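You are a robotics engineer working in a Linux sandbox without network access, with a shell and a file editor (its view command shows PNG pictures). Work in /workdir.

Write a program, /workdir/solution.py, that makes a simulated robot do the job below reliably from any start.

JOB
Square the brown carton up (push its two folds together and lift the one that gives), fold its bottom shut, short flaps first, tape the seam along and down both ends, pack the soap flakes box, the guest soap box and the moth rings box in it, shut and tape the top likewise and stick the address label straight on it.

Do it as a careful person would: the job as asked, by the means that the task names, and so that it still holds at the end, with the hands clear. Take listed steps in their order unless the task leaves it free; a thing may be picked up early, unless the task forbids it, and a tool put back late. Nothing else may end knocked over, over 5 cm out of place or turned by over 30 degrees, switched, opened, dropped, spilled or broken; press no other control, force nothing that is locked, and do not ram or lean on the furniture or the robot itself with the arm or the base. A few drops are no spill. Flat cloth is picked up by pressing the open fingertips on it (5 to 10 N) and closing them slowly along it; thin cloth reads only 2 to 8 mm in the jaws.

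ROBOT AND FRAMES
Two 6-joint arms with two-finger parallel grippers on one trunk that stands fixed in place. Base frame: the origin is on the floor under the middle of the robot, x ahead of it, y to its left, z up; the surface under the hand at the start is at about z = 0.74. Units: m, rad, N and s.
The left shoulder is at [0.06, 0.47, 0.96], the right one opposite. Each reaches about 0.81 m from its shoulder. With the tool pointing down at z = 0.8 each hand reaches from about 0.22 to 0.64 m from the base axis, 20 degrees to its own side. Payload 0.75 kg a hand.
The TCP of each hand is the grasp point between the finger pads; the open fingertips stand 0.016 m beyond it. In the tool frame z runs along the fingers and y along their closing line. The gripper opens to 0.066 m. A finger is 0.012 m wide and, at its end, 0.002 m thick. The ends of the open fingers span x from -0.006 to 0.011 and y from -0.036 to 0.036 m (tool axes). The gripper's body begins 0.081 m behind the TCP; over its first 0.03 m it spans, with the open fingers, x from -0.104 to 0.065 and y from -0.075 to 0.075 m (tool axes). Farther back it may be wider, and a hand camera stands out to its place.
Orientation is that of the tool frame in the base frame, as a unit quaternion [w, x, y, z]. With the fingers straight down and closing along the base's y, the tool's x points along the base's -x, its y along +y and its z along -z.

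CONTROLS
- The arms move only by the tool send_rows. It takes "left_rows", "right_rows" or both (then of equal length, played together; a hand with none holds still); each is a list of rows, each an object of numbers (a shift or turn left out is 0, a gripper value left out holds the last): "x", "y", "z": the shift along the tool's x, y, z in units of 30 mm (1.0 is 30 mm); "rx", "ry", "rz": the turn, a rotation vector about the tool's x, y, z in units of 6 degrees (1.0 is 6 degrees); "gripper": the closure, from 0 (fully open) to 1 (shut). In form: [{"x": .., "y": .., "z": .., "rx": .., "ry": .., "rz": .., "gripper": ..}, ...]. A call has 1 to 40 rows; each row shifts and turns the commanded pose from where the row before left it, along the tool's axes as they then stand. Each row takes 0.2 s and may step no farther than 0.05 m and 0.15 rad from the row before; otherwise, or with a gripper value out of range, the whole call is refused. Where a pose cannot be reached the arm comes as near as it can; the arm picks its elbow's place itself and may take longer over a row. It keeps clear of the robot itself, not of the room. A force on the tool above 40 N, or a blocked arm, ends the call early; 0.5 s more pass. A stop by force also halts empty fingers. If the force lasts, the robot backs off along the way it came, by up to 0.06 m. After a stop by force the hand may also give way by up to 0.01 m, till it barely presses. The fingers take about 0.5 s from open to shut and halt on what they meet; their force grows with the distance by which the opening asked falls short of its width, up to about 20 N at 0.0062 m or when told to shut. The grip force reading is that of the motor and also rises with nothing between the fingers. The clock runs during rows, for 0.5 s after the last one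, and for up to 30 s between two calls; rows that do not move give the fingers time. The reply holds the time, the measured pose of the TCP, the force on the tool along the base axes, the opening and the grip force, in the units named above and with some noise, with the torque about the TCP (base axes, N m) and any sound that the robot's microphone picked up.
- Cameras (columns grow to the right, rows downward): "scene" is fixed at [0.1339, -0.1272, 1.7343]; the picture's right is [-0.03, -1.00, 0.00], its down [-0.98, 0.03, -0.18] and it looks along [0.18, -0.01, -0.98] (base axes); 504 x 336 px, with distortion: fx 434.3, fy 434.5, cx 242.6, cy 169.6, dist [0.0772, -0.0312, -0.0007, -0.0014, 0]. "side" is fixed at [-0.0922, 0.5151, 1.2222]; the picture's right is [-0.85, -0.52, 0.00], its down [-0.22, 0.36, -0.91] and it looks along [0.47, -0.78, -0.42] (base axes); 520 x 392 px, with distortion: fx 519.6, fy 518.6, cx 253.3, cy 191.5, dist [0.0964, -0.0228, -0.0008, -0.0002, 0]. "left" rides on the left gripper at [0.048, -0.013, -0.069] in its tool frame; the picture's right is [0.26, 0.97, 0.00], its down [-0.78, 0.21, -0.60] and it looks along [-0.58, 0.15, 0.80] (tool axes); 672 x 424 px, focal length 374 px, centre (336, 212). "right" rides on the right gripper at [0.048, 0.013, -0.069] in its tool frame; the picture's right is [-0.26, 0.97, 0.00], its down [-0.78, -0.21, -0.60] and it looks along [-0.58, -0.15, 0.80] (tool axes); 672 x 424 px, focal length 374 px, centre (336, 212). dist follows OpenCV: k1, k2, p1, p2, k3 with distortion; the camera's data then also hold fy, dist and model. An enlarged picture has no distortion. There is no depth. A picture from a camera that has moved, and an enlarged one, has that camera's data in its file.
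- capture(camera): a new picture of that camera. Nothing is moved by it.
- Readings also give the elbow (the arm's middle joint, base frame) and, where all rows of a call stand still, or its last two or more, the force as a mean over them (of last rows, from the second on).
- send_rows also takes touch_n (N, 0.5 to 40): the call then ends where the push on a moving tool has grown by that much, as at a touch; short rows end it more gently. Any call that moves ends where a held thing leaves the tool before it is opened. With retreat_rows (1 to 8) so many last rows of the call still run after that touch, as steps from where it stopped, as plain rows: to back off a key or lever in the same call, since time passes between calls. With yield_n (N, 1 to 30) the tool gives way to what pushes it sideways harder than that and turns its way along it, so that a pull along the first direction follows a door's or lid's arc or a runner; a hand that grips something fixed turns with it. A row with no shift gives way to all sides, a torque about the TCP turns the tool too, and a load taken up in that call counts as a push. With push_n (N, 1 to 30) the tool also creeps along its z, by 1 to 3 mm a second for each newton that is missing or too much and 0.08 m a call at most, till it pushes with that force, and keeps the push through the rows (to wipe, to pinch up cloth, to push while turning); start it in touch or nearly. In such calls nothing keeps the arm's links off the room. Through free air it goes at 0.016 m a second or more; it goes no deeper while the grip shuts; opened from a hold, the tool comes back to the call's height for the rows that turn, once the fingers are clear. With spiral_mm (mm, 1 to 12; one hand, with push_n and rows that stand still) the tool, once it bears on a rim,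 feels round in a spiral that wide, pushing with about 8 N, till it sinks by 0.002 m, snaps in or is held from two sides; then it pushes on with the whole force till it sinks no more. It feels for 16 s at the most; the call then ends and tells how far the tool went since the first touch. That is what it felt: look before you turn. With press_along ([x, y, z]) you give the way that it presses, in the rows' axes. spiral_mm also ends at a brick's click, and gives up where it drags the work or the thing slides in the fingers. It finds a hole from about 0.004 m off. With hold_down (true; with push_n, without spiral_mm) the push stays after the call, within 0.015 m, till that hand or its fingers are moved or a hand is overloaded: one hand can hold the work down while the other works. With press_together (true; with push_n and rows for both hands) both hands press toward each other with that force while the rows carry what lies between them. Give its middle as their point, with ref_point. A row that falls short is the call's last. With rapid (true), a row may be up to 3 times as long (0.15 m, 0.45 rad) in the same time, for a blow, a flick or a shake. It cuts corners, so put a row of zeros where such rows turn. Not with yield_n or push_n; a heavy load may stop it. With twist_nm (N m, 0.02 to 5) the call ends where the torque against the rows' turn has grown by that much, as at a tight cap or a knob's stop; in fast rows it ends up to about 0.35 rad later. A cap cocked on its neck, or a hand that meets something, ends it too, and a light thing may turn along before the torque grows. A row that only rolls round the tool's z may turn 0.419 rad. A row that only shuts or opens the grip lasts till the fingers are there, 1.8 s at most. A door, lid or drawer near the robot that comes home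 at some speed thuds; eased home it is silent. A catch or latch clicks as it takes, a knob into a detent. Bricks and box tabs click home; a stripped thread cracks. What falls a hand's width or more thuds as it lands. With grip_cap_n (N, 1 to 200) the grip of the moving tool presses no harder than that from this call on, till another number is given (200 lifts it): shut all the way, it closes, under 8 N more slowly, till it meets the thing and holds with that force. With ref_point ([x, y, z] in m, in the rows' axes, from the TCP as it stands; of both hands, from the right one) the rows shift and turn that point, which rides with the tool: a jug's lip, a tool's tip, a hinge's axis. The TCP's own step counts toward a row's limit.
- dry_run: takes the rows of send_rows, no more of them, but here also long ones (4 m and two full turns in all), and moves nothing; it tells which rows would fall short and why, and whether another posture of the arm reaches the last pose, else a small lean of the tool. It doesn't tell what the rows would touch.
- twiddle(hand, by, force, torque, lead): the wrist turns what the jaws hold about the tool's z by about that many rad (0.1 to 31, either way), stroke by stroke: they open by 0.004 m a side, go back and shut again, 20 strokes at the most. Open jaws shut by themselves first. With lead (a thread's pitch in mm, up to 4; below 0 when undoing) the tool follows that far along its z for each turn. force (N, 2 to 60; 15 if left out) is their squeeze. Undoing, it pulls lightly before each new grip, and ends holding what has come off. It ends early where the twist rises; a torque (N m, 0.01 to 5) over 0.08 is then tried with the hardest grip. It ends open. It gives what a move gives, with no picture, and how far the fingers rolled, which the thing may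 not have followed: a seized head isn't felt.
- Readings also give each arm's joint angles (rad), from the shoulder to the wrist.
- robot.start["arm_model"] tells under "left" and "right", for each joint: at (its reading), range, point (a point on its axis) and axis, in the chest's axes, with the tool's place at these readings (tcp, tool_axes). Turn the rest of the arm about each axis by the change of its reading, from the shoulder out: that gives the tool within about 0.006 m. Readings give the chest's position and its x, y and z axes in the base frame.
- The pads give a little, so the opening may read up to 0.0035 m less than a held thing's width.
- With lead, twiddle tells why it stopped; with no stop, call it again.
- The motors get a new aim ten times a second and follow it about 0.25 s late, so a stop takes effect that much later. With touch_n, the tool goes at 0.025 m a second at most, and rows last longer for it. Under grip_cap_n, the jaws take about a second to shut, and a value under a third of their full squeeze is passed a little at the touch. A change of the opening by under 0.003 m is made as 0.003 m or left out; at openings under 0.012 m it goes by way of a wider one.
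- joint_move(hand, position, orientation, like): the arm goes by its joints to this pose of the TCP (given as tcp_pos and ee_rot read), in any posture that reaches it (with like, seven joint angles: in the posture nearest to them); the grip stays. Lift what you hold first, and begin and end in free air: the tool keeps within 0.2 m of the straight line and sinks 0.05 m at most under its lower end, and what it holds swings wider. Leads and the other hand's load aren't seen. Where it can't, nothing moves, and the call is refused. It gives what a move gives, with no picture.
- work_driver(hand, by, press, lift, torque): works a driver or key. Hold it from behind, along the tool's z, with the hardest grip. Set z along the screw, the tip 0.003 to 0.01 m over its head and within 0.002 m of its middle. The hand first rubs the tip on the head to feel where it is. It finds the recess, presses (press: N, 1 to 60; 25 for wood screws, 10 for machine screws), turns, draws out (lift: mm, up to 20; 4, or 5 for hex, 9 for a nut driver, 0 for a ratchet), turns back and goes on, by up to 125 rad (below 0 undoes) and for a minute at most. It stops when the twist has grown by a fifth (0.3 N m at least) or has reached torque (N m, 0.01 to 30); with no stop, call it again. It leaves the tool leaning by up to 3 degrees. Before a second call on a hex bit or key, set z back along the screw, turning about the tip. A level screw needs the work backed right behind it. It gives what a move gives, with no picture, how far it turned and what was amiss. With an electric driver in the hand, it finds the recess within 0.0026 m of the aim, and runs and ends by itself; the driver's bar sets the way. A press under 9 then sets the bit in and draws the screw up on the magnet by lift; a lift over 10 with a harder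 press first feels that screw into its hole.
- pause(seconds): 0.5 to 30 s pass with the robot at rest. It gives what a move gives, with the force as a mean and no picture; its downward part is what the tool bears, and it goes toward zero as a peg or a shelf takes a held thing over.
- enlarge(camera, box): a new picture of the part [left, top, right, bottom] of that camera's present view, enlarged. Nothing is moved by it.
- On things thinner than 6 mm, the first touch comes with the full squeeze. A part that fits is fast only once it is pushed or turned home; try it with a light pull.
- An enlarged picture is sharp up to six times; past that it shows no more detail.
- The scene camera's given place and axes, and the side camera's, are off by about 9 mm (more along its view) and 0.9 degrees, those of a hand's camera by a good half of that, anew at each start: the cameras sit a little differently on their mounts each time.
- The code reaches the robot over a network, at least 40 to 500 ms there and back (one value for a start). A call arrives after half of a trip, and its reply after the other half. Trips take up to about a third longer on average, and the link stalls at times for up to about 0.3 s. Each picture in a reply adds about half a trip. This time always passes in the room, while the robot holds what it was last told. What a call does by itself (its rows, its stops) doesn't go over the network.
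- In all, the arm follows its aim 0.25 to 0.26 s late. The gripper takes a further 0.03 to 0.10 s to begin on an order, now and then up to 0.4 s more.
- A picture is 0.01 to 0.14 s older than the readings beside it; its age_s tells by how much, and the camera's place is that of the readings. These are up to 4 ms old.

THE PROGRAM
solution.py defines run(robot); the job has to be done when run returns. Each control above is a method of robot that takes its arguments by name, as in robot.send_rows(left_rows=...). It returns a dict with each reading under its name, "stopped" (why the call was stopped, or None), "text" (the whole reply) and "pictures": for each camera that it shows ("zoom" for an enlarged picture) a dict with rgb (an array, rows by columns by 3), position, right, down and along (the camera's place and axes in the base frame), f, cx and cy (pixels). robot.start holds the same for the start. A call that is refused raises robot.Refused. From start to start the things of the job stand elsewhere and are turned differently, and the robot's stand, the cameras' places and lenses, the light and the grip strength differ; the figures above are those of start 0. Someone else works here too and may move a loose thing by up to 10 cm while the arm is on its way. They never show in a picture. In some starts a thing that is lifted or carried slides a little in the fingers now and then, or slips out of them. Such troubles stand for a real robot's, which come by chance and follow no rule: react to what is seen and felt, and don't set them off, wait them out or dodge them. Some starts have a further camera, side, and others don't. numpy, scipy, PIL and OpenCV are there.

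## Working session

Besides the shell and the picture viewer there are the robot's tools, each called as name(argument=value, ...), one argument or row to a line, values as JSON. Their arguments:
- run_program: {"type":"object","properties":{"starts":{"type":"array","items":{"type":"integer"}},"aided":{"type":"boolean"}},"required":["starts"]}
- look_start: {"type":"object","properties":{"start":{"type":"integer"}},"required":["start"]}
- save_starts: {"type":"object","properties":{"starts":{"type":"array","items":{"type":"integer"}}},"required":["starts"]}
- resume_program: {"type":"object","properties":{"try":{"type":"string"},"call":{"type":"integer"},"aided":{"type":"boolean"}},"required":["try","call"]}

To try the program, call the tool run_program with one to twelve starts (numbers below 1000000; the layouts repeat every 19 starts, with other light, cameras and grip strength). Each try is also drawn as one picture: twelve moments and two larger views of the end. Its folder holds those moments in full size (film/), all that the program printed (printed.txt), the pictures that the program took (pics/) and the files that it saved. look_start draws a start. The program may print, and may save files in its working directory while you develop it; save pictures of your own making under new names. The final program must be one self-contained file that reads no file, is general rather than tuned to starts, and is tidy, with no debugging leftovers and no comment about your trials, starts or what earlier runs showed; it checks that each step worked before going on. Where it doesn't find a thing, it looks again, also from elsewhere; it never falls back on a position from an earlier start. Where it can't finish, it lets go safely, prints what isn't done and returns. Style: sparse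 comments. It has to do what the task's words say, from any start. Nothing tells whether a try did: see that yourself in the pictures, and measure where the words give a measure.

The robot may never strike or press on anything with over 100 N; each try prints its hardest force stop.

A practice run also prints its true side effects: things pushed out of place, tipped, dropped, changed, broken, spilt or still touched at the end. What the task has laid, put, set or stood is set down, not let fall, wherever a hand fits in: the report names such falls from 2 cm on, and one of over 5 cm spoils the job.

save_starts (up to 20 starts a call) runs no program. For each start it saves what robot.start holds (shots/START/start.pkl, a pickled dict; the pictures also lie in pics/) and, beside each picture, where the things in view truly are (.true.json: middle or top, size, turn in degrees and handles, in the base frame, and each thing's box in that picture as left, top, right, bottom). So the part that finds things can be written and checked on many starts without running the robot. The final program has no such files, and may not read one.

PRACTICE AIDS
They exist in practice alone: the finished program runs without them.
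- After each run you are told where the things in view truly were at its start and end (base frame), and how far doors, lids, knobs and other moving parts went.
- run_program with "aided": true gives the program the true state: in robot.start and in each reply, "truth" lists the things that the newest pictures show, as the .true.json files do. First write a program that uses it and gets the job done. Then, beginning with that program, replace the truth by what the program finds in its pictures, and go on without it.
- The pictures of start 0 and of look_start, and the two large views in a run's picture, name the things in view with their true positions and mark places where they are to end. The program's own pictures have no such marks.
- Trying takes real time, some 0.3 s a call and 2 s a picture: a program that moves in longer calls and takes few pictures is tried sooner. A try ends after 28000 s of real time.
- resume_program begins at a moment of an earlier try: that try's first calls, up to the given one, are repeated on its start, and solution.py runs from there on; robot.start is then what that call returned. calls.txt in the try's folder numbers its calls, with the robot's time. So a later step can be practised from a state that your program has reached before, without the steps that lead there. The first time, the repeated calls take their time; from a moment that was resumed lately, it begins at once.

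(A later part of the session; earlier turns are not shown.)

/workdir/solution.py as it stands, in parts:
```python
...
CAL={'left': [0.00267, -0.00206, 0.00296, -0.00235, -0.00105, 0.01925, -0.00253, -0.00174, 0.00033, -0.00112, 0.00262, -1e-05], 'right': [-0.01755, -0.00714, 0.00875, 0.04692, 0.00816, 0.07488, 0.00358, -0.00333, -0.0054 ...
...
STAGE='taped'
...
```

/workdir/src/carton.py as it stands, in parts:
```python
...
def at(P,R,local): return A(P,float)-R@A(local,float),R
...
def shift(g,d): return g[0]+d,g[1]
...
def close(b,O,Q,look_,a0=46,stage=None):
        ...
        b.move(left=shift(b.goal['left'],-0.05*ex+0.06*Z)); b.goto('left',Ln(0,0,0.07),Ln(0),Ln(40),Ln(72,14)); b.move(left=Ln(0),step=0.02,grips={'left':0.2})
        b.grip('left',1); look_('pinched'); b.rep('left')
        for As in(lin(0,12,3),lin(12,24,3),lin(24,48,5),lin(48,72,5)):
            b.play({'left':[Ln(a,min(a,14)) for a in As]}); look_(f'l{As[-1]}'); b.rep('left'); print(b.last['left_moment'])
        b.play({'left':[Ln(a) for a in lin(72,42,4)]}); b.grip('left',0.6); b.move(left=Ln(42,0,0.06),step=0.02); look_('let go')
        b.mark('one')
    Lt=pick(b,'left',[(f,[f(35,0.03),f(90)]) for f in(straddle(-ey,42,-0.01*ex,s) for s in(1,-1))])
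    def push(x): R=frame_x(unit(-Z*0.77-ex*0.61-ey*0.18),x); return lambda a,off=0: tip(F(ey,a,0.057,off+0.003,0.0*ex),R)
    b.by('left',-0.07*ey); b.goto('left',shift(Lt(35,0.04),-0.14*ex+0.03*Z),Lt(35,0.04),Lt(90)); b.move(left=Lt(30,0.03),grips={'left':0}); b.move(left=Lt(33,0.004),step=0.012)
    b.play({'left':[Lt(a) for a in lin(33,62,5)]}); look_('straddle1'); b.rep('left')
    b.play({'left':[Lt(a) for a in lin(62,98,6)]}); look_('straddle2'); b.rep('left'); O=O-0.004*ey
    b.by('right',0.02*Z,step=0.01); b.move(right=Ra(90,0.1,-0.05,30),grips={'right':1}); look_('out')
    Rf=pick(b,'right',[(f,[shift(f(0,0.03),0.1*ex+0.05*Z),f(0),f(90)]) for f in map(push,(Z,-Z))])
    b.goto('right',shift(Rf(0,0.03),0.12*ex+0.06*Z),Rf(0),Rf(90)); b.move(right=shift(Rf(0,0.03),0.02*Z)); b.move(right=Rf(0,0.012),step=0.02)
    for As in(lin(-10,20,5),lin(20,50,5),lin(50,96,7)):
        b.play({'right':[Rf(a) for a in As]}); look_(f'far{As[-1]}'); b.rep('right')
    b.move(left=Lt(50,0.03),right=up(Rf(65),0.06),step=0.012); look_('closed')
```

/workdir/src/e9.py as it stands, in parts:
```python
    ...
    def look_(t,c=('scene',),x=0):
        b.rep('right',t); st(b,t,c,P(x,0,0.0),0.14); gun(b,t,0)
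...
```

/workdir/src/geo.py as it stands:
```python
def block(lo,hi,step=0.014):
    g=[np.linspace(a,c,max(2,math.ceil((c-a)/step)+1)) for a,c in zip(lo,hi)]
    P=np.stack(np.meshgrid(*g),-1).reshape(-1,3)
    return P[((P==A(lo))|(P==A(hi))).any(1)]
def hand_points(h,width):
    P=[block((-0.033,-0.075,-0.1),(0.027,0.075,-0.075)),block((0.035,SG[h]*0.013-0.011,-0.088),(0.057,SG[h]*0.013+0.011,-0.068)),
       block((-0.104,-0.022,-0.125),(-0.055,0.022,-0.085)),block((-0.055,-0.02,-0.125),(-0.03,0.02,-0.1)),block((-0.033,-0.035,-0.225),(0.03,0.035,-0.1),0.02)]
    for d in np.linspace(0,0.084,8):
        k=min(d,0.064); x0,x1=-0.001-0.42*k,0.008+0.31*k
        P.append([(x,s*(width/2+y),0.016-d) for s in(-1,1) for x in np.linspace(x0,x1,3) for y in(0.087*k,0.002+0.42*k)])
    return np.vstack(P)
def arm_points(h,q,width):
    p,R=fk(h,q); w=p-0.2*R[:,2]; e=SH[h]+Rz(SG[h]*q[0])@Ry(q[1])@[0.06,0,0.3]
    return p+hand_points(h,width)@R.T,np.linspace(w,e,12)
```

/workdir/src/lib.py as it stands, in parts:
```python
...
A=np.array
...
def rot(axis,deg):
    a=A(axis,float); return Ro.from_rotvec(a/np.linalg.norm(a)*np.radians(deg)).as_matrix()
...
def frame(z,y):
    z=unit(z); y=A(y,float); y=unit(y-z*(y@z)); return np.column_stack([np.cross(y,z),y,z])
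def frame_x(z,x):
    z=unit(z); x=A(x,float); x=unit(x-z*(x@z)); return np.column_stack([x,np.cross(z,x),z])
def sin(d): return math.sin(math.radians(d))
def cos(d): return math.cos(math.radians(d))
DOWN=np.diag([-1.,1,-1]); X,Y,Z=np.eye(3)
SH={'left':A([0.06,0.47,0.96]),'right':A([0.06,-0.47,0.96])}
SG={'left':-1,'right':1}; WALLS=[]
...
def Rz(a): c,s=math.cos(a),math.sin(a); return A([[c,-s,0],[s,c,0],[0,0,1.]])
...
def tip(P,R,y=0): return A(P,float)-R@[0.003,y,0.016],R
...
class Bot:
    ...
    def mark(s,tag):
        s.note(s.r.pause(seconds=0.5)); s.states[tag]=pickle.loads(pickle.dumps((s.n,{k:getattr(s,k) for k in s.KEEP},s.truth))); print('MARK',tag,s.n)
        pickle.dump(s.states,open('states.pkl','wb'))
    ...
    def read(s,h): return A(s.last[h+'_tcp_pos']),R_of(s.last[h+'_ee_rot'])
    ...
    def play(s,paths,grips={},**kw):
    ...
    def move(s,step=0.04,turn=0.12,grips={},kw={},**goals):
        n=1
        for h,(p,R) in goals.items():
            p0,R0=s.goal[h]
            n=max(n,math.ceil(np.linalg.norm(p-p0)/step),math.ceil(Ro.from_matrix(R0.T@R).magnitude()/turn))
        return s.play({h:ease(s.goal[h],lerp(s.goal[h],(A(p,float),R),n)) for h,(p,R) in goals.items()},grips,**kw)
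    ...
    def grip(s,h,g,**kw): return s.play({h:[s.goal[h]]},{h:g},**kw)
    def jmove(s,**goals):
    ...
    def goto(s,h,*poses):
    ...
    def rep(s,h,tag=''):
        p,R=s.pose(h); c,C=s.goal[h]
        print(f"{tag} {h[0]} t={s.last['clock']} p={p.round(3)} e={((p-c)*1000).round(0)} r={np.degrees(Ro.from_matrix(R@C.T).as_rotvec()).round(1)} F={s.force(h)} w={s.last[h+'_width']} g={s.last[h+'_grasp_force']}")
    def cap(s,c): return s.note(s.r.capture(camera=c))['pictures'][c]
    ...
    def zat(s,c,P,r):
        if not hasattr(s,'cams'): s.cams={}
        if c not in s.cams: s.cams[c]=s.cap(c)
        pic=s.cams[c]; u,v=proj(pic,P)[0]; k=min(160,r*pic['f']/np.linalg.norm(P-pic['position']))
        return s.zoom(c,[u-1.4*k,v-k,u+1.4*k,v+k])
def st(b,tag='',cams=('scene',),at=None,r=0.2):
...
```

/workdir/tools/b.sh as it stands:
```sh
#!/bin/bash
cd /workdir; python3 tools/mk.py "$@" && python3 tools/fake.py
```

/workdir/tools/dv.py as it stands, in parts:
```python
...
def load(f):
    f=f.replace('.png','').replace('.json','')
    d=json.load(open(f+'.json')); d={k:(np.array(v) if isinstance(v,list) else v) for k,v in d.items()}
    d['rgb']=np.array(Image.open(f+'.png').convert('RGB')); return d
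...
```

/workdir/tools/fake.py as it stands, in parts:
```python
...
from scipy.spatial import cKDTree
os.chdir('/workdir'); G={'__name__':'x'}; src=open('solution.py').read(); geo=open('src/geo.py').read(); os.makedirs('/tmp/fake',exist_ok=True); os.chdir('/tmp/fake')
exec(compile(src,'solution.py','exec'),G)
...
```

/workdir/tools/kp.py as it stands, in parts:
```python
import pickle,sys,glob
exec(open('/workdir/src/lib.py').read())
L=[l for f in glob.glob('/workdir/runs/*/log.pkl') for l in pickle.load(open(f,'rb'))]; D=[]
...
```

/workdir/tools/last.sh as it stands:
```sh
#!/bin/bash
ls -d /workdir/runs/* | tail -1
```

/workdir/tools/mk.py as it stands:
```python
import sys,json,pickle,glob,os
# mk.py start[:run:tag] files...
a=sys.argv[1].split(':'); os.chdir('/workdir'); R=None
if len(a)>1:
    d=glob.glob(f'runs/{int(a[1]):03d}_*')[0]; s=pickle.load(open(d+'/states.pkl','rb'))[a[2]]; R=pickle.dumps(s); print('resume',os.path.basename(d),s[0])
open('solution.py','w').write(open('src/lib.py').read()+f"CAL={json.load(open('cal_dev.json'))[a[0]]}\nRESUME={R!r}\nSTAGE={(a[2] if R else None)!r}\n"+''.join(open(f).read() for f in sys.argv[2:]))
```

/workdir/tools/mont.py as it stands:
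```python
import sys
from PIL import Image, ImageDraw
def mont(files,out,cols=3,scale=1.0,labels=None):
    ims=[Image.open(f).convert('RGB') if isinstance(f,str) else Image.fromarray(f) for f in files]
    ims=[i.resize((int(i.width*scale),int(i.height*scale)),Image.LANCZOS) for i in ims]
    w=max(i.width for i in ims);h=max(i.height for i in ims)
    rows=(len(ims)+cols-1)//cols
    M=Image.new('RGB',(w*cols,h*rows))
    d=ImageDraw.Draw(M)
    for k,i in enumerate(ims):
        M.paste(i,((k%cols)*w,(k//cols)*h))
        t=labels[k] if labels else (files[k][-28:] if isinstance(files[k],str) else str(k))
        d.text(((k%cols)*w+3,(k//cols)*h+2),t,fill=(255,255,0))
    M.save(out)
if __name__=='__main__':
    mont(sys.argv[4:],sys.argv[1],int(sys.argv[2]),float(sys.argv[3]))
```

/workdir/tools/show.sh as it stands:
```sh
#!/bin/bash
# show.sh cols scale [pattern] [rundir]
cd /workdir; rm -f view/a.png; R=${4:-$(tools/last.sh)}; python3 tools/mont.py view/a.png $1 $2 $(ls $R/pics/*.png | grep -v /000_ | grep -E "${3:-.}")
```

View /workdir/view/a.png

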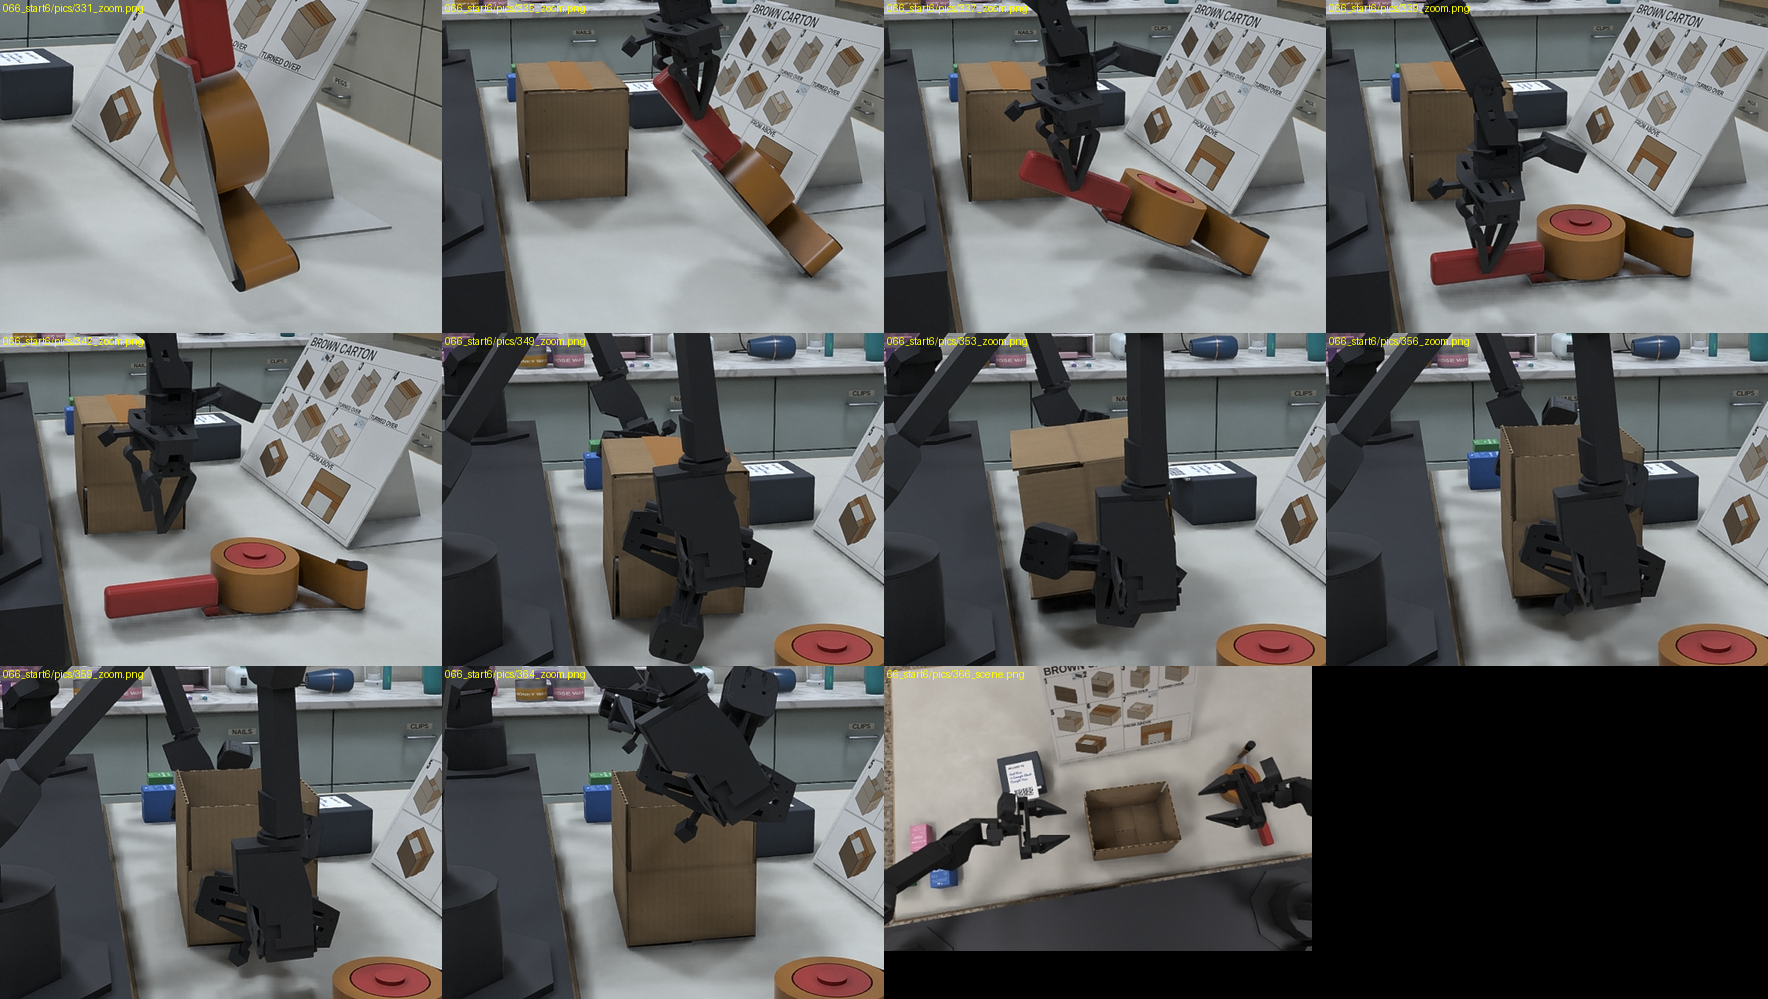

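```bash
cd /workdir && cat > /tmp/t.py <<'E'
exec(open('src/lib.py').read()); exec(open('src/geo.py').read().replace('step=0.014','step=0.007'))
from scipy.optimize import differential_evolution as de
B={'blue':(0.05,0.085,0.06),'pink':(0.045,0.075,0.04),'green':(0.048,0.048,0.062)}
HP={n:hand_points('left',s[0]+0.01) for n,s in B.items()}
def clear(P):
    d=np.abs(P[:,:2])-[0.1065,0.0765]; h=np.abs(np.linalg.norm(np.maximum(d,0),axis=1)+np.minimum(d.max(1),0))
    return (np.hypot(h,np.maximum(P[:,2]-0.914,0))-0.0015).min()
def pose(n,x,y,psi,th,lam,depth,drop):
    w,l,H=B[n]; Rb=rot(Z,psi)@rot(Y,lam); c=A([x,y,0.748+drop+H/2*cos(lam)+w/2*abs(sin(lam))])
    R=Rb@rot(X,th)@frame(-Z,X); return tip(c+Rb@[0,0,H/2-depth],R),c,Rb
def inside(P):
    d=np.abs(P[:,:2])-[0.105,0.075]; low=P[:,2]<0.914
    return min(clear(P),-(d.max(1)[low]).max())
for n in B:
  for lam in(0,10,20):
    for x in(0,0.03,0.045,0.055):
        def f(v):
            (p,R),c,Rb=pose(n,x,v[0],v[1],v[2],-lam,0.016,0.004); w,l,H=B[n]
            C=c+A([(a*w/2,b*l/2,0) for a in(-1,1) for b in(-1,1)])@Rb.T
            return -min(inside(p+HP[n]@R.T),inside(C))
        r=de(f,[(-0.04,0.04),(-60,60),(-50,50)],seed=1,maxiter=25,popsize=10,tol=1e-3,polish=False)
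        print(n,'lam',lam,'x',x,'clear %.0f'%(-r.fun*1000),r.x.round(3))
E
python3 /tmp/t.py
```

```text
blue lam 0 x 0 clear 9 [ -0.023   0.038 -21.646]
blue lam 0 x 0.03 clear 6 [ -0.02  25.84 -19.89]
blue lam 0 x 0.045 clear 2 [ -0.024  39.877 -21.197]
blue lam 0 x 0.055 clear -0 [ -0.027  43.779 -24.847]
blue lam 10 x 0 clear 8 [ -0.023  -2.515 -21.31 ]
blue lam 10 x 0.03 clear 9 [ -0.018  17.074 -24.408]
blue lam 10 x 0.045 clear 9 [ -0.018  17.424 -24.433]
blue lam 10 x 0.055 clear 6 [ -0.02   31.553 -24.606]
blue lam 20 x 0 clear -4 [  0.024  55.391 -11.895]
blue lam 20 x 0.03 clear 8 [ -0.019  17.398 -30.095]
blue lam 20 x 0.045 clear 8 [ -0.019  16.954 -29.915]
blue lam 20 x 0.055 clear 8 [ -0.019  17.655 -30.097]
pink lam 0 x 0 clear 2 [ -0.035  -0.313 -29.45 ]
pink lam 0 x 0.03 clear 1 [ -0.034   3.316 -28.848]
pink lam 0 x 0.045 clear -0 [ -0.032  43.531 -29.055]
pink lam 0 x 0.055 clear -4 [  0.012 -54.322   7.59 ]
pink lam 10 x 0 clear 1 [ -0.024 -12.432 -24.437]
pink lam 10 x 0.03 clear 1 [ -0.033   4.009 -29.482]
pink lam 10 x 0.045 clear 1 [ -0.035   3.804 -30.181]
pink lam 10 x 0.055 clear 1 [ -0.024  25.158 -31.244]
pink lam 20 x 0 clear -2 [ -0.035 -11.248 -25.828]
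pink lam 20 x 0.03 clear -2 [ -0.034 -36.24  -17.688]
pink lam 20 x 0.045 clear -1 [ -0.029  -2.309 -27.473]
pink lam 20 x 0.055 clear -0 [ -0.015   3.766 -24.594]
green lam 0 x 0 clear 15 [ -0.036  -0.008 -27.162]
green lam 0 x 0.03 clear 10 [ -0.032  26.169 -25.065]
green lam 0 x 0.045 clear 5 [ -0.036  35.103 -28.502]
green lam 0 x 0.055 clear 3 [ -0.038  38.873 -31.925]
green lam 10 x 0 clear 12 [ -0.035 -11.345 -23.819]
green lam 10 x 0.03 clear 14 [ -0.029  14.162 -28.729]
green lam 10 x 0.045 clear 13 [ -0.03   18.766 -29.535]
green lam 10 x 0.055 clear 10 [ -0.032  29.607 -30.866]
green lam 20 x 0 clear -1 [ 0.039 56.133 -1.044]
green lam 20 x 0.03 clear 9 [ -0.034  11.845 -33.363]
green lam 20 x 0.045 clear 10 [ -0.028  11.521 -31.06 ]
green lam 20 x 0.055 clear 10 [ -0.027  11.108 -30.684]
```

```bash
cd /workdir && cat > /tmp/t.py <<'E'
exec(open('src/lib.py').read()); exec(open('src/geo.py').read().replace('step=0.014','step=0.007'))
from scipy.optimize import differential_evolution as de
B={'blue':(0.05,0.085,0.06),'pink':(0.045,0.075,0.04),'green':(0.048,0.048,0.062)}
HP={n:hand_points('left',s[0]+0.01) for n,s in B.items()}
def clear(P,aS,aL):
    m=9
    for i,half,other,a,z0 in((0,0.1065,0.075,aS,0.8345),(1,0.0765,0.105,aL,0.838)):
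        u=np.abs(P[:,i])-half; v=np.maximum(np.abs(P[:,1-i])-other,0); z=P[:,2]-z0
        r=u*sin(a)+z*cos(a); n=-u*cos(a)+z*sin(a); e=np.hypot(v,np.maximum(np.maximum(r-0.0755,-r),0))
        m=min(m,np.where(e>0,np.hypot(e,n),n).min(),np.where(z<0,-u,9).min())
    return m-0.0015
def pose(n,x,y,psi,th,lam,depth,drop):
    w,l,H=B[n]; Rb=rot(Z,psi)@rot(Y,lam); c=A([x,y,0.748+drop+H/2*cos(lam)+w/2*abs(sin(lam))])
    R=Rb@rot(X,th)@frame(-Z,X); return tip(c+Rb@[0,0,H/2-depth],R),c,Rb
for aS,aL in((35,0),(0,30),(30,25)):
  for n in B:
    for x in((0,0.03) if n=='pink' else(0.03,0.055)):
        def f(v):
            (p,R),c,Rb=pose(n,x,v[0],v[1],v[2],0,0.018,0.002); w,l,H=B[n]
            C=c+A([(a*w/2,b*l/2,0) for a in(-1,1) for b in(-1,1)])@Rb.T
            return -min(clear(p+HP[n]@R.T,aS,aL),clear(C,aS,aL))
        r=de(f,[(-0.04,0.04),(-95,95),(-50,50)],seed=1,maxiter=20,popsize=12,tol=1e-3,polish=False)
        print(aS,aL,n,'x',x,'clear %.0f'%(-r.fun*1000),r.x.round(3))
E
python3 /tmp/t.py
```

```text
35 0 blue x 0.03 clear 8 [ -0.023   2.017 -22.89 ]
35 0 blue x 0.055 clear 5 [ -0.021  22.225 -23.139]
35 0 pink x 0 clear 0 [ -0.017   6.964 -24.677]
35 0 pink x 0.03 clear 0 [ -0.016   5.904 -24.064]
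35 0 green x 0.03 clear 14 [ -0.037   0.116 -28.923]
35 0 green x 0.055 clear 9 [ -0.034  27.554 -26.998]
0 30 blue x 0.03 clear 22 [ -0.    -90.425   0.699]
0 30 blue x 0.055 clear 7 [  0.007 -90.001   9.923]
0 30 pink x 0 clear 16 [ -0.006  24.042 -13.297]
0 30 pink x 0.03 clear 12 [  0.    -89.482  -0.173]
0 30 green x 0.03 clear 23 [  0.    -89.122   1.409]
0 30 green x 0.055 clear 18 [  0.007 -83.137  13.801]
30 25 blue x 0.03 clear 22 [ -0.004  24.707 -13.263]
30 25 blue x 0.055 clear 7 [  0.002 -90.     17.044]
30 25 pink x 0 clear 16 [ -0.016  19.529 -19.028]
30 25 pink x 0.03 clear 16 [ -0.015  22.553 -19.05 ]
30 25 green x 0.03 clear 26 [ -0.017  24.088 -19.433]
30 25 green x 0.055 clear 16 [ -0.025  44.235 -25.271]
```

```bash
cd /workdir && cat > /tmp/t.py <<'E'
import sys
exec(open('src/lib.py').read()); exec(open('src/geo.py').read().replace('step=0.014','step=0.012'))
from scipy.optimize import differential_evolution as de
B={'pink':(0.045,0.075,0.04),'blue':(0.05,0.085,0.06),'green':(0.048,0.048,0.062)}
HP={n:hand_points('left',s[0]+0.01) for n,s in B.items()}
HP={n:p[p[:,2]>-0.14] for n,p in HP.items()}
def clear(P,aS,aL):
    m=9
    for i,half,other,a,z0 in((0,0.1065,0.075,aS,0.8345),(1,0.0765,0.105,aL,0.838)):
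        u=np.abs(P[:,i])-half; v=np.maximum(np.abs(P[:,1-i])-other,0); z=P[:,2]-z0
        r=u*sin(a)+z*cos(a); n=-u*cos(a)+z*sin(a); e=np.hypot(v,np.maximum(np.maximum(r-0.0755,-r),0))
        m=min(m,np.where(e>0,np.hypot(e,n),n).min(),np.where(z<0,-u,9).min())
    return m-0.0015
def rz(a): return Rz(math.radians(a))
def rx(a): c,s=cos(a),sin(a); return A([[1,0,0],[0,c,-s],[0,s,c]])
F0=frame(-Z,X)
def sep(C,D):
    m=-9
    for a,c in((C,D),(D,C)):
        for e in(a[1]-a[0],a[2]-a[0]):
            e=e/np.linalg.norm(e); m=max(m,(c@e).min()-(a@e).max(),(a@e).min()-(c@e).max())
    return m
def f(v,aS,aL,show=0):
    out=[]; Cs=[]
    for n,(x,y,psi,th) in zip(B,v.reshape(3,4)):
        w,l,H=B[n]; Rb=rz(psi); c=A([x,y,0.75+H/2]); p,R=tip(c+[0,0,H/2-0.016],Rb@rx(th)@F0)
        C=c+A([(a*w/2,b*l/2,0) for a in(-1,1) for b in(-1,1)])@Rb.T; Cs.append(C[:,:2])
        out+=[clear(p+HP[n]@R.T,aS,aL),([0.105,0.075]-np.abs(C[:,:2])).min()]
    out+=[sep(Cs[0],Cs[1]),sep(Cs[0],Cs[2]),sep(Cs[1],Cs[2])-0.004]
    if show: print((A(out)*1000).round(0))
    return -min(out)
from scipy.optimize import minimize
rng=np.random.default_rng(0)
for aS,aL in eval(sys.argv[1]):
    best=[]
    for k in range(30):
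        v=np.concatenate([[rng.uniform(-.06,.06),rng.uniform(-.03,.03),rng.choice([0,90,180,270,25,-25,155,205]),rng.uniform(-25,10)] for n in B]); S=np.tile([.02,.02,20,15],3); fb=f(v,aS,aL); sg=1
        for it in range(1500):
            w=v+S*sg*rng.normal(size=12)*(rng.random(12)<0.3); fw=f(w,aS,aL)
            if fw<=fb: v,fb=w,fw
            sg*=0.998
        best.append((fb,v))
    for fb,v in sorted(best,key=lambda t:t[0])[:2]: print(aS,aL,round(-fb*1000,1),v.round(3)); f(v,aS,aL,1)
E
(python3 /tmp/t.py "[(0,30),(0,42)]" & python3 /tmp/t.py "[(30,25),(40,35)]"; wait)
```

```text
0 30 7.5 [  0.021   0.029  -1.267   2.723  -0.054   0.014  86.313  12.087   0.023  -0.042   1.076 -41.498]
[8. 9. 9. 7. 8. 9. 8. 8. 8.]
0 30 7.4 [  0.022  -0.028   4.378 -24.907  -0.054  -0.01  272.8   -25.658   0.023   0.043 179.91  -33.401]
[8. 8. 7. 7. 7. 8. 9. 8. 7.]
0 42 7.3 [ 0.022  0.028  0.769  4.058 -0.054  0.014 86.852 15.442  0.021 -0.042 -2.799 -4.621]
[8. 9. 9. 7. 7. 8. 9. 7. 7.]
0 42 6.6 [  0.031  -0.019 234.455  13.752  -0.047   0.022  55.352  14.538   0.06    0.032 -50.073  23.121]
[ 7. 16.  9.  8.  7.  9.  7.  7. 25.]
30 25 8.9 [  0.019   0.029 179.965 -23.766  -0.043  -0.018 182.921   0.656   0.025  -0.042 359.991 -19.427]
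[15.  9.  9. 13. 18.  9. 14.  9. 12.]
30 25 8.9 [  0.022   0.028 179.843 -26.855  -0.043  -0.003  -3.989 -16.876   0.025  -0.042   0.175 -18.933]
[ 9.  9.  9. 28. 17.  9. 14.  9. 16.]
40 35 10.4 [  0.014   0.024 178.481 -21.178  -0.045   0.014  -1.712  -2.03    0.07   -0.013 -91.618   1.385]
[15. 13. 11. 17. 12. 10. 11. 10. 62.]
40 35 8.8 [ -0.031  -0.028 180.392   2.264   0.048  -0.003 254.667   8.686  -0.034   0.042 180.243 -18.93 ]
[ 9.  9. 16.  9. 18.  9.  9.  9. 16.]
```

```bash
cd /workdir && python3 - <<'E'
s=open('/tmp/t.py').read()
s=s.replace("rng.choice([0,90,180,270,25,-25,155,205])","180").replace("np.tile([.02,.02,20,15],3)","np.tile([.02,.02,0,15],3)").replace("out+=[clear(p+HP[n]@R.T,aS,aL),","out+=[clear(p+HP[n]@R.T,aS,aL)-0.004,").replace("range(30)","range(14)")
open('/tmp/t.py','w').write(s)
E
(python3 /tmp/t.py "[(30,30)]" & python3 /tmp/t.py "[(38,35)]"; wait)
```

```text
30 30 9.0 [ -0.018   0.029 180.    -24.132   0.039  -0.001 180.     -9.259  -0.038  -0.042 180.      8.559]
[10.  9. 10. 31. 12.  9. 10.  9. 24.]
30 30 9.0 [  0.023   0.029 180.    -21.55   -0.038   0.004 180.     -8.92    0.038  -0.042 180.      9.071]
[ 9.  9. 11. 29. 12.  9. 14.  9. 23.]
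38 35 9.0 [  0.02    0.029 180.    -23.707  -0.039   0.004 180.    -11.99    0.035  -0.042 180.      8.031]
[11.  9. 10. 29. 16.  9. 12.  9. 21.]
38 35 9.0 [  0.024   0.028 180.    -19.925  -0.035   0.017 180.    -16.151   0.03   -0.042 180.      3.762]
[11.  9. 12. 16.  9.  9. 11.  9. 11.]
```

```bash
cd /workdir && cat > src/e11.py <<'E'
def carry(b,c0,c1,ex0,ex1):
    def pose(h,c,ex,gap,up=0):
        out=SG[h]*ex; R=frame_x(-out*cos(7)-Z*sin(7),rot(ex,-18)@-Z)
        return at([c[0],c[1],0.802+up]+out*(0.108+gap),R,[0.0035,0,0.016])
    b.move(**{h:pose(h,c0,ex0,0.025) for h in SH},step=0.025); b.move(**{h:pose(h,c0,ex0,-0.005) for h in SH},step=0.005)
    b.move(**{h:pose(h,c0,ex0,-0.005,0.015) for h in SH},step=0.008); b.move(**{h:pose(h,c1,ex1,-0.005,0.015) for h in SH},step=0.02)
    b.move(**{h:pose(h,c1,ex1,-0.005) for h in SH},step=0.004); b.move(**{h:pose(h,c1,ex1,0.025) for h in SH},step=0.008); b.move(**{h:pose(h,c1,ex1,0.05,0.15) for h in SH})
def upright_frame(b,guess):
    T=b.truth
    if 'fake' in str(type(b.r.r)).lower(): return A([*guess,0.838]),rot(Z,-90)
    t=T['brown carton']; Q=rot(Z,t['yaw']); O=A(t['centre'])-Q@[0,0.0765,0]-0.003*Q[:,0]*(-1); O[2]=0.838
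    print('frame',O,t['yaw']); return O,Q
def flap(O,Q,u,a,r,off,t=0):
    half,dz=(0.1065,-0.0035) if abs(u@Q[:,0])>0.5 else (0.0765,0)
    return O+t+u*(half-r*sin(a)+off*cos(a))+Z*(dz+r*cos(a)+off*sin(a))
def spread(b,O,Q,look_):
    ex,ey=Q[:,0],Q[:,1]; lin=lambda a,c,n: np.linspace(a,c,n+1)[1:]
    for U,lean,amax in(({'left':-ex,'right':ex},20,58),({'left':-ey,'right':ey},35,58)):
        def f(h,a,up=0):
            out=SG[h]*ex; R=frame_x(-Z*cos(lean)-out*sin(lean),-out)
            return tip(flap(O,Q,U[h],a,0.058,-0.005)+up*Z,R)
        for h in SH: b.goto(h,shift(f(h,15,0.08),SG[h]*ex*0.05),f(h,15),f(h,-amax))
        b.move(**{h:f(h,15,0.035) for h in SH},grips={h:1 for h in SH}); b.move(**{h:f(h,15) for h in SH},step=0.012); look_('in')
        b.play({h:[f(h,a) for a in lin(15,-amax,12)] for h in SH}); b.rep('left'); b.rep('right'); look_('out')
        b.play({h:[f(h,a) for a in lin(-amax,-10,4)] for h in SH}); b.move(**{h:shift(f(h,-10,0.06),SG[h]*ex*0.04) for h in SH}); look_('free')
def pack(b,name,O,Q,x,y,th):
    t=b.truth[name]; c=A(t['centre']); H=t['size'][2]; a=(t['yaw']+180)%180-180; w=t['size'][0]
    T=rot(Z,180)@rot(X,th)@frame(-Z,X); G=lambda c,Qb,up=0: tip(c+Z*(H/2-0.016+up),Qb@T)
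    Qb=rot(Z,a); b.move(left=G(c,Qb,0.2)); b.move(left=G(c,Qb,0.04),grips={'left':0}); b.move(left=G(c,Qb),step=0.02); b.grip('left',1,grip_cap_n=12); b.rep('left','held')
    d=O+Q@[x,y,0]; d[2]=0.748+H/2
    b.move(left=G(c,Qb,0.19)); b.move(left=G(d,Q,0.18)); b.move(left=G(d,Q,0.01),step=0.015); b.move(left=G(d,Q),step=0.004); b.rep('left','down'); b.zat('side',O,0.15)
    b.grip('left',1-(w+0.008)/0.066); b.move(left=G(d,Q,0.03),step=0.01); b.move(left=G(d,Q,0.17),step=0.025); b.move(left=shift(G(d,Q,0.19),0.2*Y)); st(b,name,('scene',),O,0.15); print(b.truth[name]['centre'],b.truth[name]['yaw'],d)
def run(robot):
    b=Bot(robot,CAL); look_=lambda t: st(b,t,('side',),A([0.32,0.02,0.86]),0.16)
    if STAGE=='upright':
        carry(b,A([0.339,-0.107]),A([0.31,0.02]),rot(Z,-92)[:,0],-Y); b.cap('scene'); O,Q=upright_frame(b,[0.32,0.02]); WALLS[:]=O,Q
        spread(b,O,Q,look_); b.mark('spread')
    b.jmove(right=(A([0.3,-0.33,1.05]),DOWN)); b.move(left=shift(b.goal['left'],0.1*Y+0.05*Z)); b.goto('left',(A([0.3,0.3,1.05]),DOWN))
    for n,x,y,th in(('guest soap box',0.021,0.027,-22),('soap flakes box',-0.04,0,-10),('moth rings box',0.035,-0.043,8)):
        b.cap('scene'); O,Q=upright_frame(b,[0.32,0.02]); WALLS[:]=[]; pack(b,n,O,Q,x,y,th)
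    b.mark('packed')
E
tools/b.sh 6:66:upright src/carton.py src/e11.py
```

```text
resume 066_start6 311
fake ok
```

resume_program(
  try="066_start6",
  call=311,
  aided=true,
)

```text
start 6: the program ran to its end; ended at 606 s after 89 calls; force stops 0; side effects: none; picture: runs/067_start6/film.png
truly, at the start (base frame, m): brown carton middle [0.375, -0.055, 0.742], turned -94.0 degrees; soap flakes box middle [0.381, 0.119, 0.77], turned -148.0 degrees; brown carton inside top [0.333, -0.052, 0.818], turned -94.0 degrees; guest soap box middle [0.365, 0.24, 0.76], turned 172.0 degrees; moth rings box middle [0.243, 0.165, 0.771], turned -102.0 degrees; address label middle [0.513, 0.165, 0.815], turned -86.0 degrees; brown carton left wall middle [0.377, -0.025, 0.748], turned to 2.0 degrees (shut 90.0, open 0.0); brown carton left bottom flap middle [0.295, -0.02, 0.748], turned to 0.0 degrees (shut 90.0, open 0.0); brown carton front bottom flap middle [0.289, -0.05, 0.742], turned to 0.0 degrees (shut 90.0, open 0.0); brown carton back wall middle [0.366, -0.205, 0.751], turned to 178.0 degrees (shut 90.0, open 0.0); brown carton left top flap middle [0.46, -0.031, 0.748], turned to 0.0 degrees (shut 90.0, open 0.0); brown carton back bottom flap middle [0.279, -0.199, 0.751], turned to 0.0 degrees (shut 90.0, open 0.0); brown carton front top flap middle [0.462, -0.061, 0.742], turned to 0.0 degrees (shut 90.0, open 0.0); brown carton right wall middle [0.364, -0.235, 0.744], turned to 2.0 degrees (shut 90.0, open 0.0); brown carton back top flap middle [0.452, -0.211, 0.751], turned to 0.0 degrees (shut 90.0, open 0.0); brown carton right bottom flap middle [0.281, -0.229, 0.744], turned to -0.0 degrees (shut 90.0, open 0.0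)
truly, at the end (base frame, m): brown carton middle [0.392, 0.028, 0.79], turned -88.0 degrees; soap flakes box middle [0.314, 0.06, 0.777], turned -88.0 degrees; brown carton inside top [0.315, 0.026, 0.748], turned -88.0 degrees; guest soap box middle [0.438, 0.439, 0.762], turned 34.0 degrees; moth rings box middle [0.271, -0.015, 0.778], turned -88.0 degrees; address label middle [0.513, 0.165, 0.815], turned -86.0 degrees; brown carton left top flap middle [0.311, 0.147, 0.868], turned to -26.6 degrees (shut 90.0, open 0.0); brown carton back top flap middle [0.224, 0.017, 0.873], turned to -22.9 degrees (shut 90.0, open 0.0); brown carton left wall middle [0.312, 0.13, 0.79], turned to 87.4 degrees (shut 90.0, open 0.0); brown carton front top flap middle [0.406, 0.029, 0.873], turned to -22.5 degrees (shut 90.0, open 0.0); brown carton back wall middle [0.238, 0.017, 0.79], turned to 92.6 degrees (shut 90.0, open 0.0); brown carton left bottom flap middle [0.315, 0.091, 0.746], turned to 89.8 degrees (shut 90.0, open 0.0); brown carton right top flap middle [0.32, -0.101, 0.868], turned to -26.1 degrees (shut 90.0, open 0.0); brown carton back bottom flap middle [0.277, 0.018, 0.742], turned to 90.1 degrees (shut 90.0, open 0.0); brown carton front bottom flap middle [0.354, 0.027, 0.742], turned to 90.1 degrees (shut 90.0, open 0.0); red tape gun middle [0.383, -0.467, 0.769], turned 2.0 degrees
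truly, parts that move: brown carton left wall turns from 90 (shut) to 0 (open) degrees: 2 at the start, 2 to 87.5 on the way, 87.4 at the end; brown carton left bottom flap turns from 90 (shut) to 0 (open) degrees: 0 at the start, 0 to 90 on the way, 89.8 at the end; brown carton front bottom flap turns from 90 (shut) to 0 (open) degrees: 0 at the start, 0 to 90.3 on the way, 90.1 at the end; brown carton back wall turns from 90 (shut) to 0 (open) degrees: 178 at the start, 92.5 to 178 on the way, 92.6 at the end; brown carton left top flap turns from 90 (shut) to 0 (open) degrees: 0 at the start, -54.3 to 3.2 on the way, -26.6 at the end; brown carton back bottom flap turns from 90 (shut) to 0 (open) degrees: 0 at the start, 0 to 90.2 on the way, 90.1 at the end; brown carton front top flap turns from 90 (shut) to 0 (open) degrees: 0 at the start, -47.1 to 1.2 on the way, -22.5 at the end; brown carton right wall turns from 90 (shut) to 0 (open) degrees: 2 at the start, 2 to 87.5 on the way, 87.4 at the end
RT=-2.9 RW=87.5
 l t=487.5 p=[0.316 0.18  0.889] e=[ 1. -3.  5.] r=[-0.9 -0.6 -0.1] F=[ 2.8 -5.3  3.3] w=0.0 g=11.3
 r t=487.5 p=[ 0.314 -0.137  0.888] e=[-0.  3.  4.] r=[ 0.8 -0.8 -0.1] F=[4.9 7.2 2.1] w=0.0 g=24.8
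out | C [0.394, 0.019, 0.79] -92.0 90 | in [0.317, 0.022, 0.748] -92.0 | BB=90.2 BT=1.3 FT=-1.3 LB=89.8 LT=-54.3 RB=89.8 RT=-53.4 RW=87.5
free | C [0.394, 0.019, 0.79] -92.0 90 | in [0.317, 0.022, 0.748] -92.0 | BB=90.2 BT=1.3 FT=-1.3 LB=89.8 LT=-26.7 RB=89.8 RT=-26.1 RW=87.5
in | C [0.394, 0.019, 0.791] -92.0 90 | in [0.317, 0.022, 0.748] -92.0 | BB=90.1 BT=-0.5 FB=90.1 FT=-1.3 LT=-26.7 RB=89.8 RT=-26.1 RW=87.4
 l t=502.8 p=[0.2   0.032 0.89 ] e=[ 8. -0.  6.] r=[-0.7 -0.7  1.1] F=[6.5 1.  5.7] w=0.0 g=10.6
 r t=502.8 p=[0.427 0.016 0.891] e=[-10.   7.   7.] r=[0.5 0.3 1. ] F=[-13.6  -8.1   2.4] w=0.0 g=24.7
out | C [0.392, 0.028, 0.79] -88.0 90 | in [0.315, 0.026, 0.748] -88.0 | BB=90.1 BT=-48.1 FB=90.1 FT=-47.1 LB=89.8 LT=-26.6 RT=-26.1 RW=87.4
free | C [0.392, 0.028, 0.79] -88.0 90 | in [0.315, 0.026, 0.748] -88.0 | BB=90.1 BT=-22.9 FB=90.1 FT=-22.5 LT=-26.6 RB=89.8 RT=-26.1 RW=87.4
MARK spread 347
frame [0.3157 0.0223 0.838 ] -88.0
held l t=527.7 p=[0.402 0.473 0.781] e=[1. 1. 1.] r=[ 0.1 -0.2  0.4] F=[-3.1  0.4  1.6] w=0.0 g=3.9
down l t=538.7 p=[0.339 0.    0.791] e=[-1. -2.  3.] r=[-0.3 -0.1 -0. ] F=[ 1.2 -1.3  2.6] w=0.0 g=4.7
guest soap box | C [0.392, 0.028, 0.79] -88.0 90 | in [0.315, 0.026, 0.748] -88.0 | BB=90.1 BT=-22.9 BW=92.6 FB=90.1 FT=-22.5 LB=89.8 LT=-26.6 LW=87.4 RT=-26.1
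[0.438, 0.439, 0.762] 34.0 [0.3434 0.0023 0.768 ]
frame [0.3157 0.0223 0.838 ] -88.0
held l t=555.8 p=[0.302 0.412 0.801] e=[1. 1. 0.] r=[-0.1 -0.2  0.4] F=[ 0.3 -1.   4.9] w=0.0492 g=9.8
down l t=566.5 p=[0.314 0.06  0.81 ] e=[-1. -2.  1.] r=[-0.4 -0.1  0.1] F=[ 0.7 -1.6  2. ] w=0.049 g=9.6
soap flakes box | C [0.392, 0.028, 0.79] -88.0 90 | in [0.315, 0.026, 0.748] -88.0 | BT=-22.9 BW=92.6 FB=90.1 FT=-22.5 LB=89.8 LT=-26.6 LW=87.4 RT=-26.1
[0.314, 0.06, 0.777] -88.0 [0.3143 0.0623 0.778 ]
frame [0.3157 0.0223 0.838 ] -88.0
held l t=583.8 p=[0.308 0.522 0.802] e=[1. 1. 1.] r=[ 0.2 -0.3  0.4] F=[0.5 1.3 5.7] w=0.0468 g=9.6
down l t=596.0 p=[ 0.277 -0.015  0.81 ] e=[-2. -1.  1.] r=[-0.1  0.1 -0.4] F=[-2.4  4.   1.7] w=0.0468 g=9.0
moth rings box | C [0.392, 0.028, 0.79] -88.0 90 | in [0.315, 0.026, 0.748] -88.0 | BB=90.1 BT=-22.9 BW=92.6 FB=90.1 FT=-22.5 LB=89.8 LT=-26.6 LW=87.4 RT=-26.1
[0.271, -0.015, 0.778] -88.0 [ 0.2739 -0.0141  0.779 ]
MARK packed 400
```

```bash
cd /workdir && ls runs/067_start6/film; grep -n "" runs/067_start6/calls.txt | sed -n '348,366p' | cut -c1-160; python3 - <<'E'
import pickle
n,d,T=pickle.load(open('/workdir/runs/067_start6/states.pkl','rb'))['spread']
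for k in T:
    if 'box' in k: print(T[k])
E
tools/show.sh 4 0.85 "zoom|scene"
```

```text
00_400s.png
01_421s.png
02_447s.png
03_471s.png
04_473s.png
05_498s.png
06_546s.png
07_547s.png
08_548s.png
09_575s.png
10_606s.png
11_606s.png
348:348 513.4 s send_rows
349:349 515.1 s send_rows
350:350 517.0 s joint_move
351:351 517.1 s capture
352:352 519.4 s send_rows
353:353 521.2 s send_rows
354:354 522.9 s send_rows
355:355 527.7 s send_rows
356:356 530.1 s send_rows
357:357 533.6 s send_rows
358:358 537.0 s send_rows
359:359 538.7 s send_rows
360:360 538.8 s enlarge
361:361 540.1 s send_rows
362:362 541.9 s send_rows
363:363 544.1 s send_rows
364:364 546.4 s send_rows
365:365 546.5 s capture
366:366 546.7 s enlarge
{'name': 'soap flakes box', 'centre': [0.301, 0.411, 0.77], 'size': [0.05, 0.085, 0.06], 'yaw': -89.0, 'tilt': 0, 'foot_top_z': [0.74, 0.8]}
{'name': 'guest soap box', 'centre': [0.404, 0.472, 0.76], 'size': [0.045, 0.075, 0.04], 'yaw': 90.0, 'tilt': 0, 'foot_top_z': [0.74, 0.78]}
{'name': 'moth rings box', 'centre': [0.302, 0.521, 0.771], 'size': [0.048, 0.048, 0.062], 'yaw': -90.0, 'tilt': 0, 'foot_top_z': [0.74, 0.802]}
```

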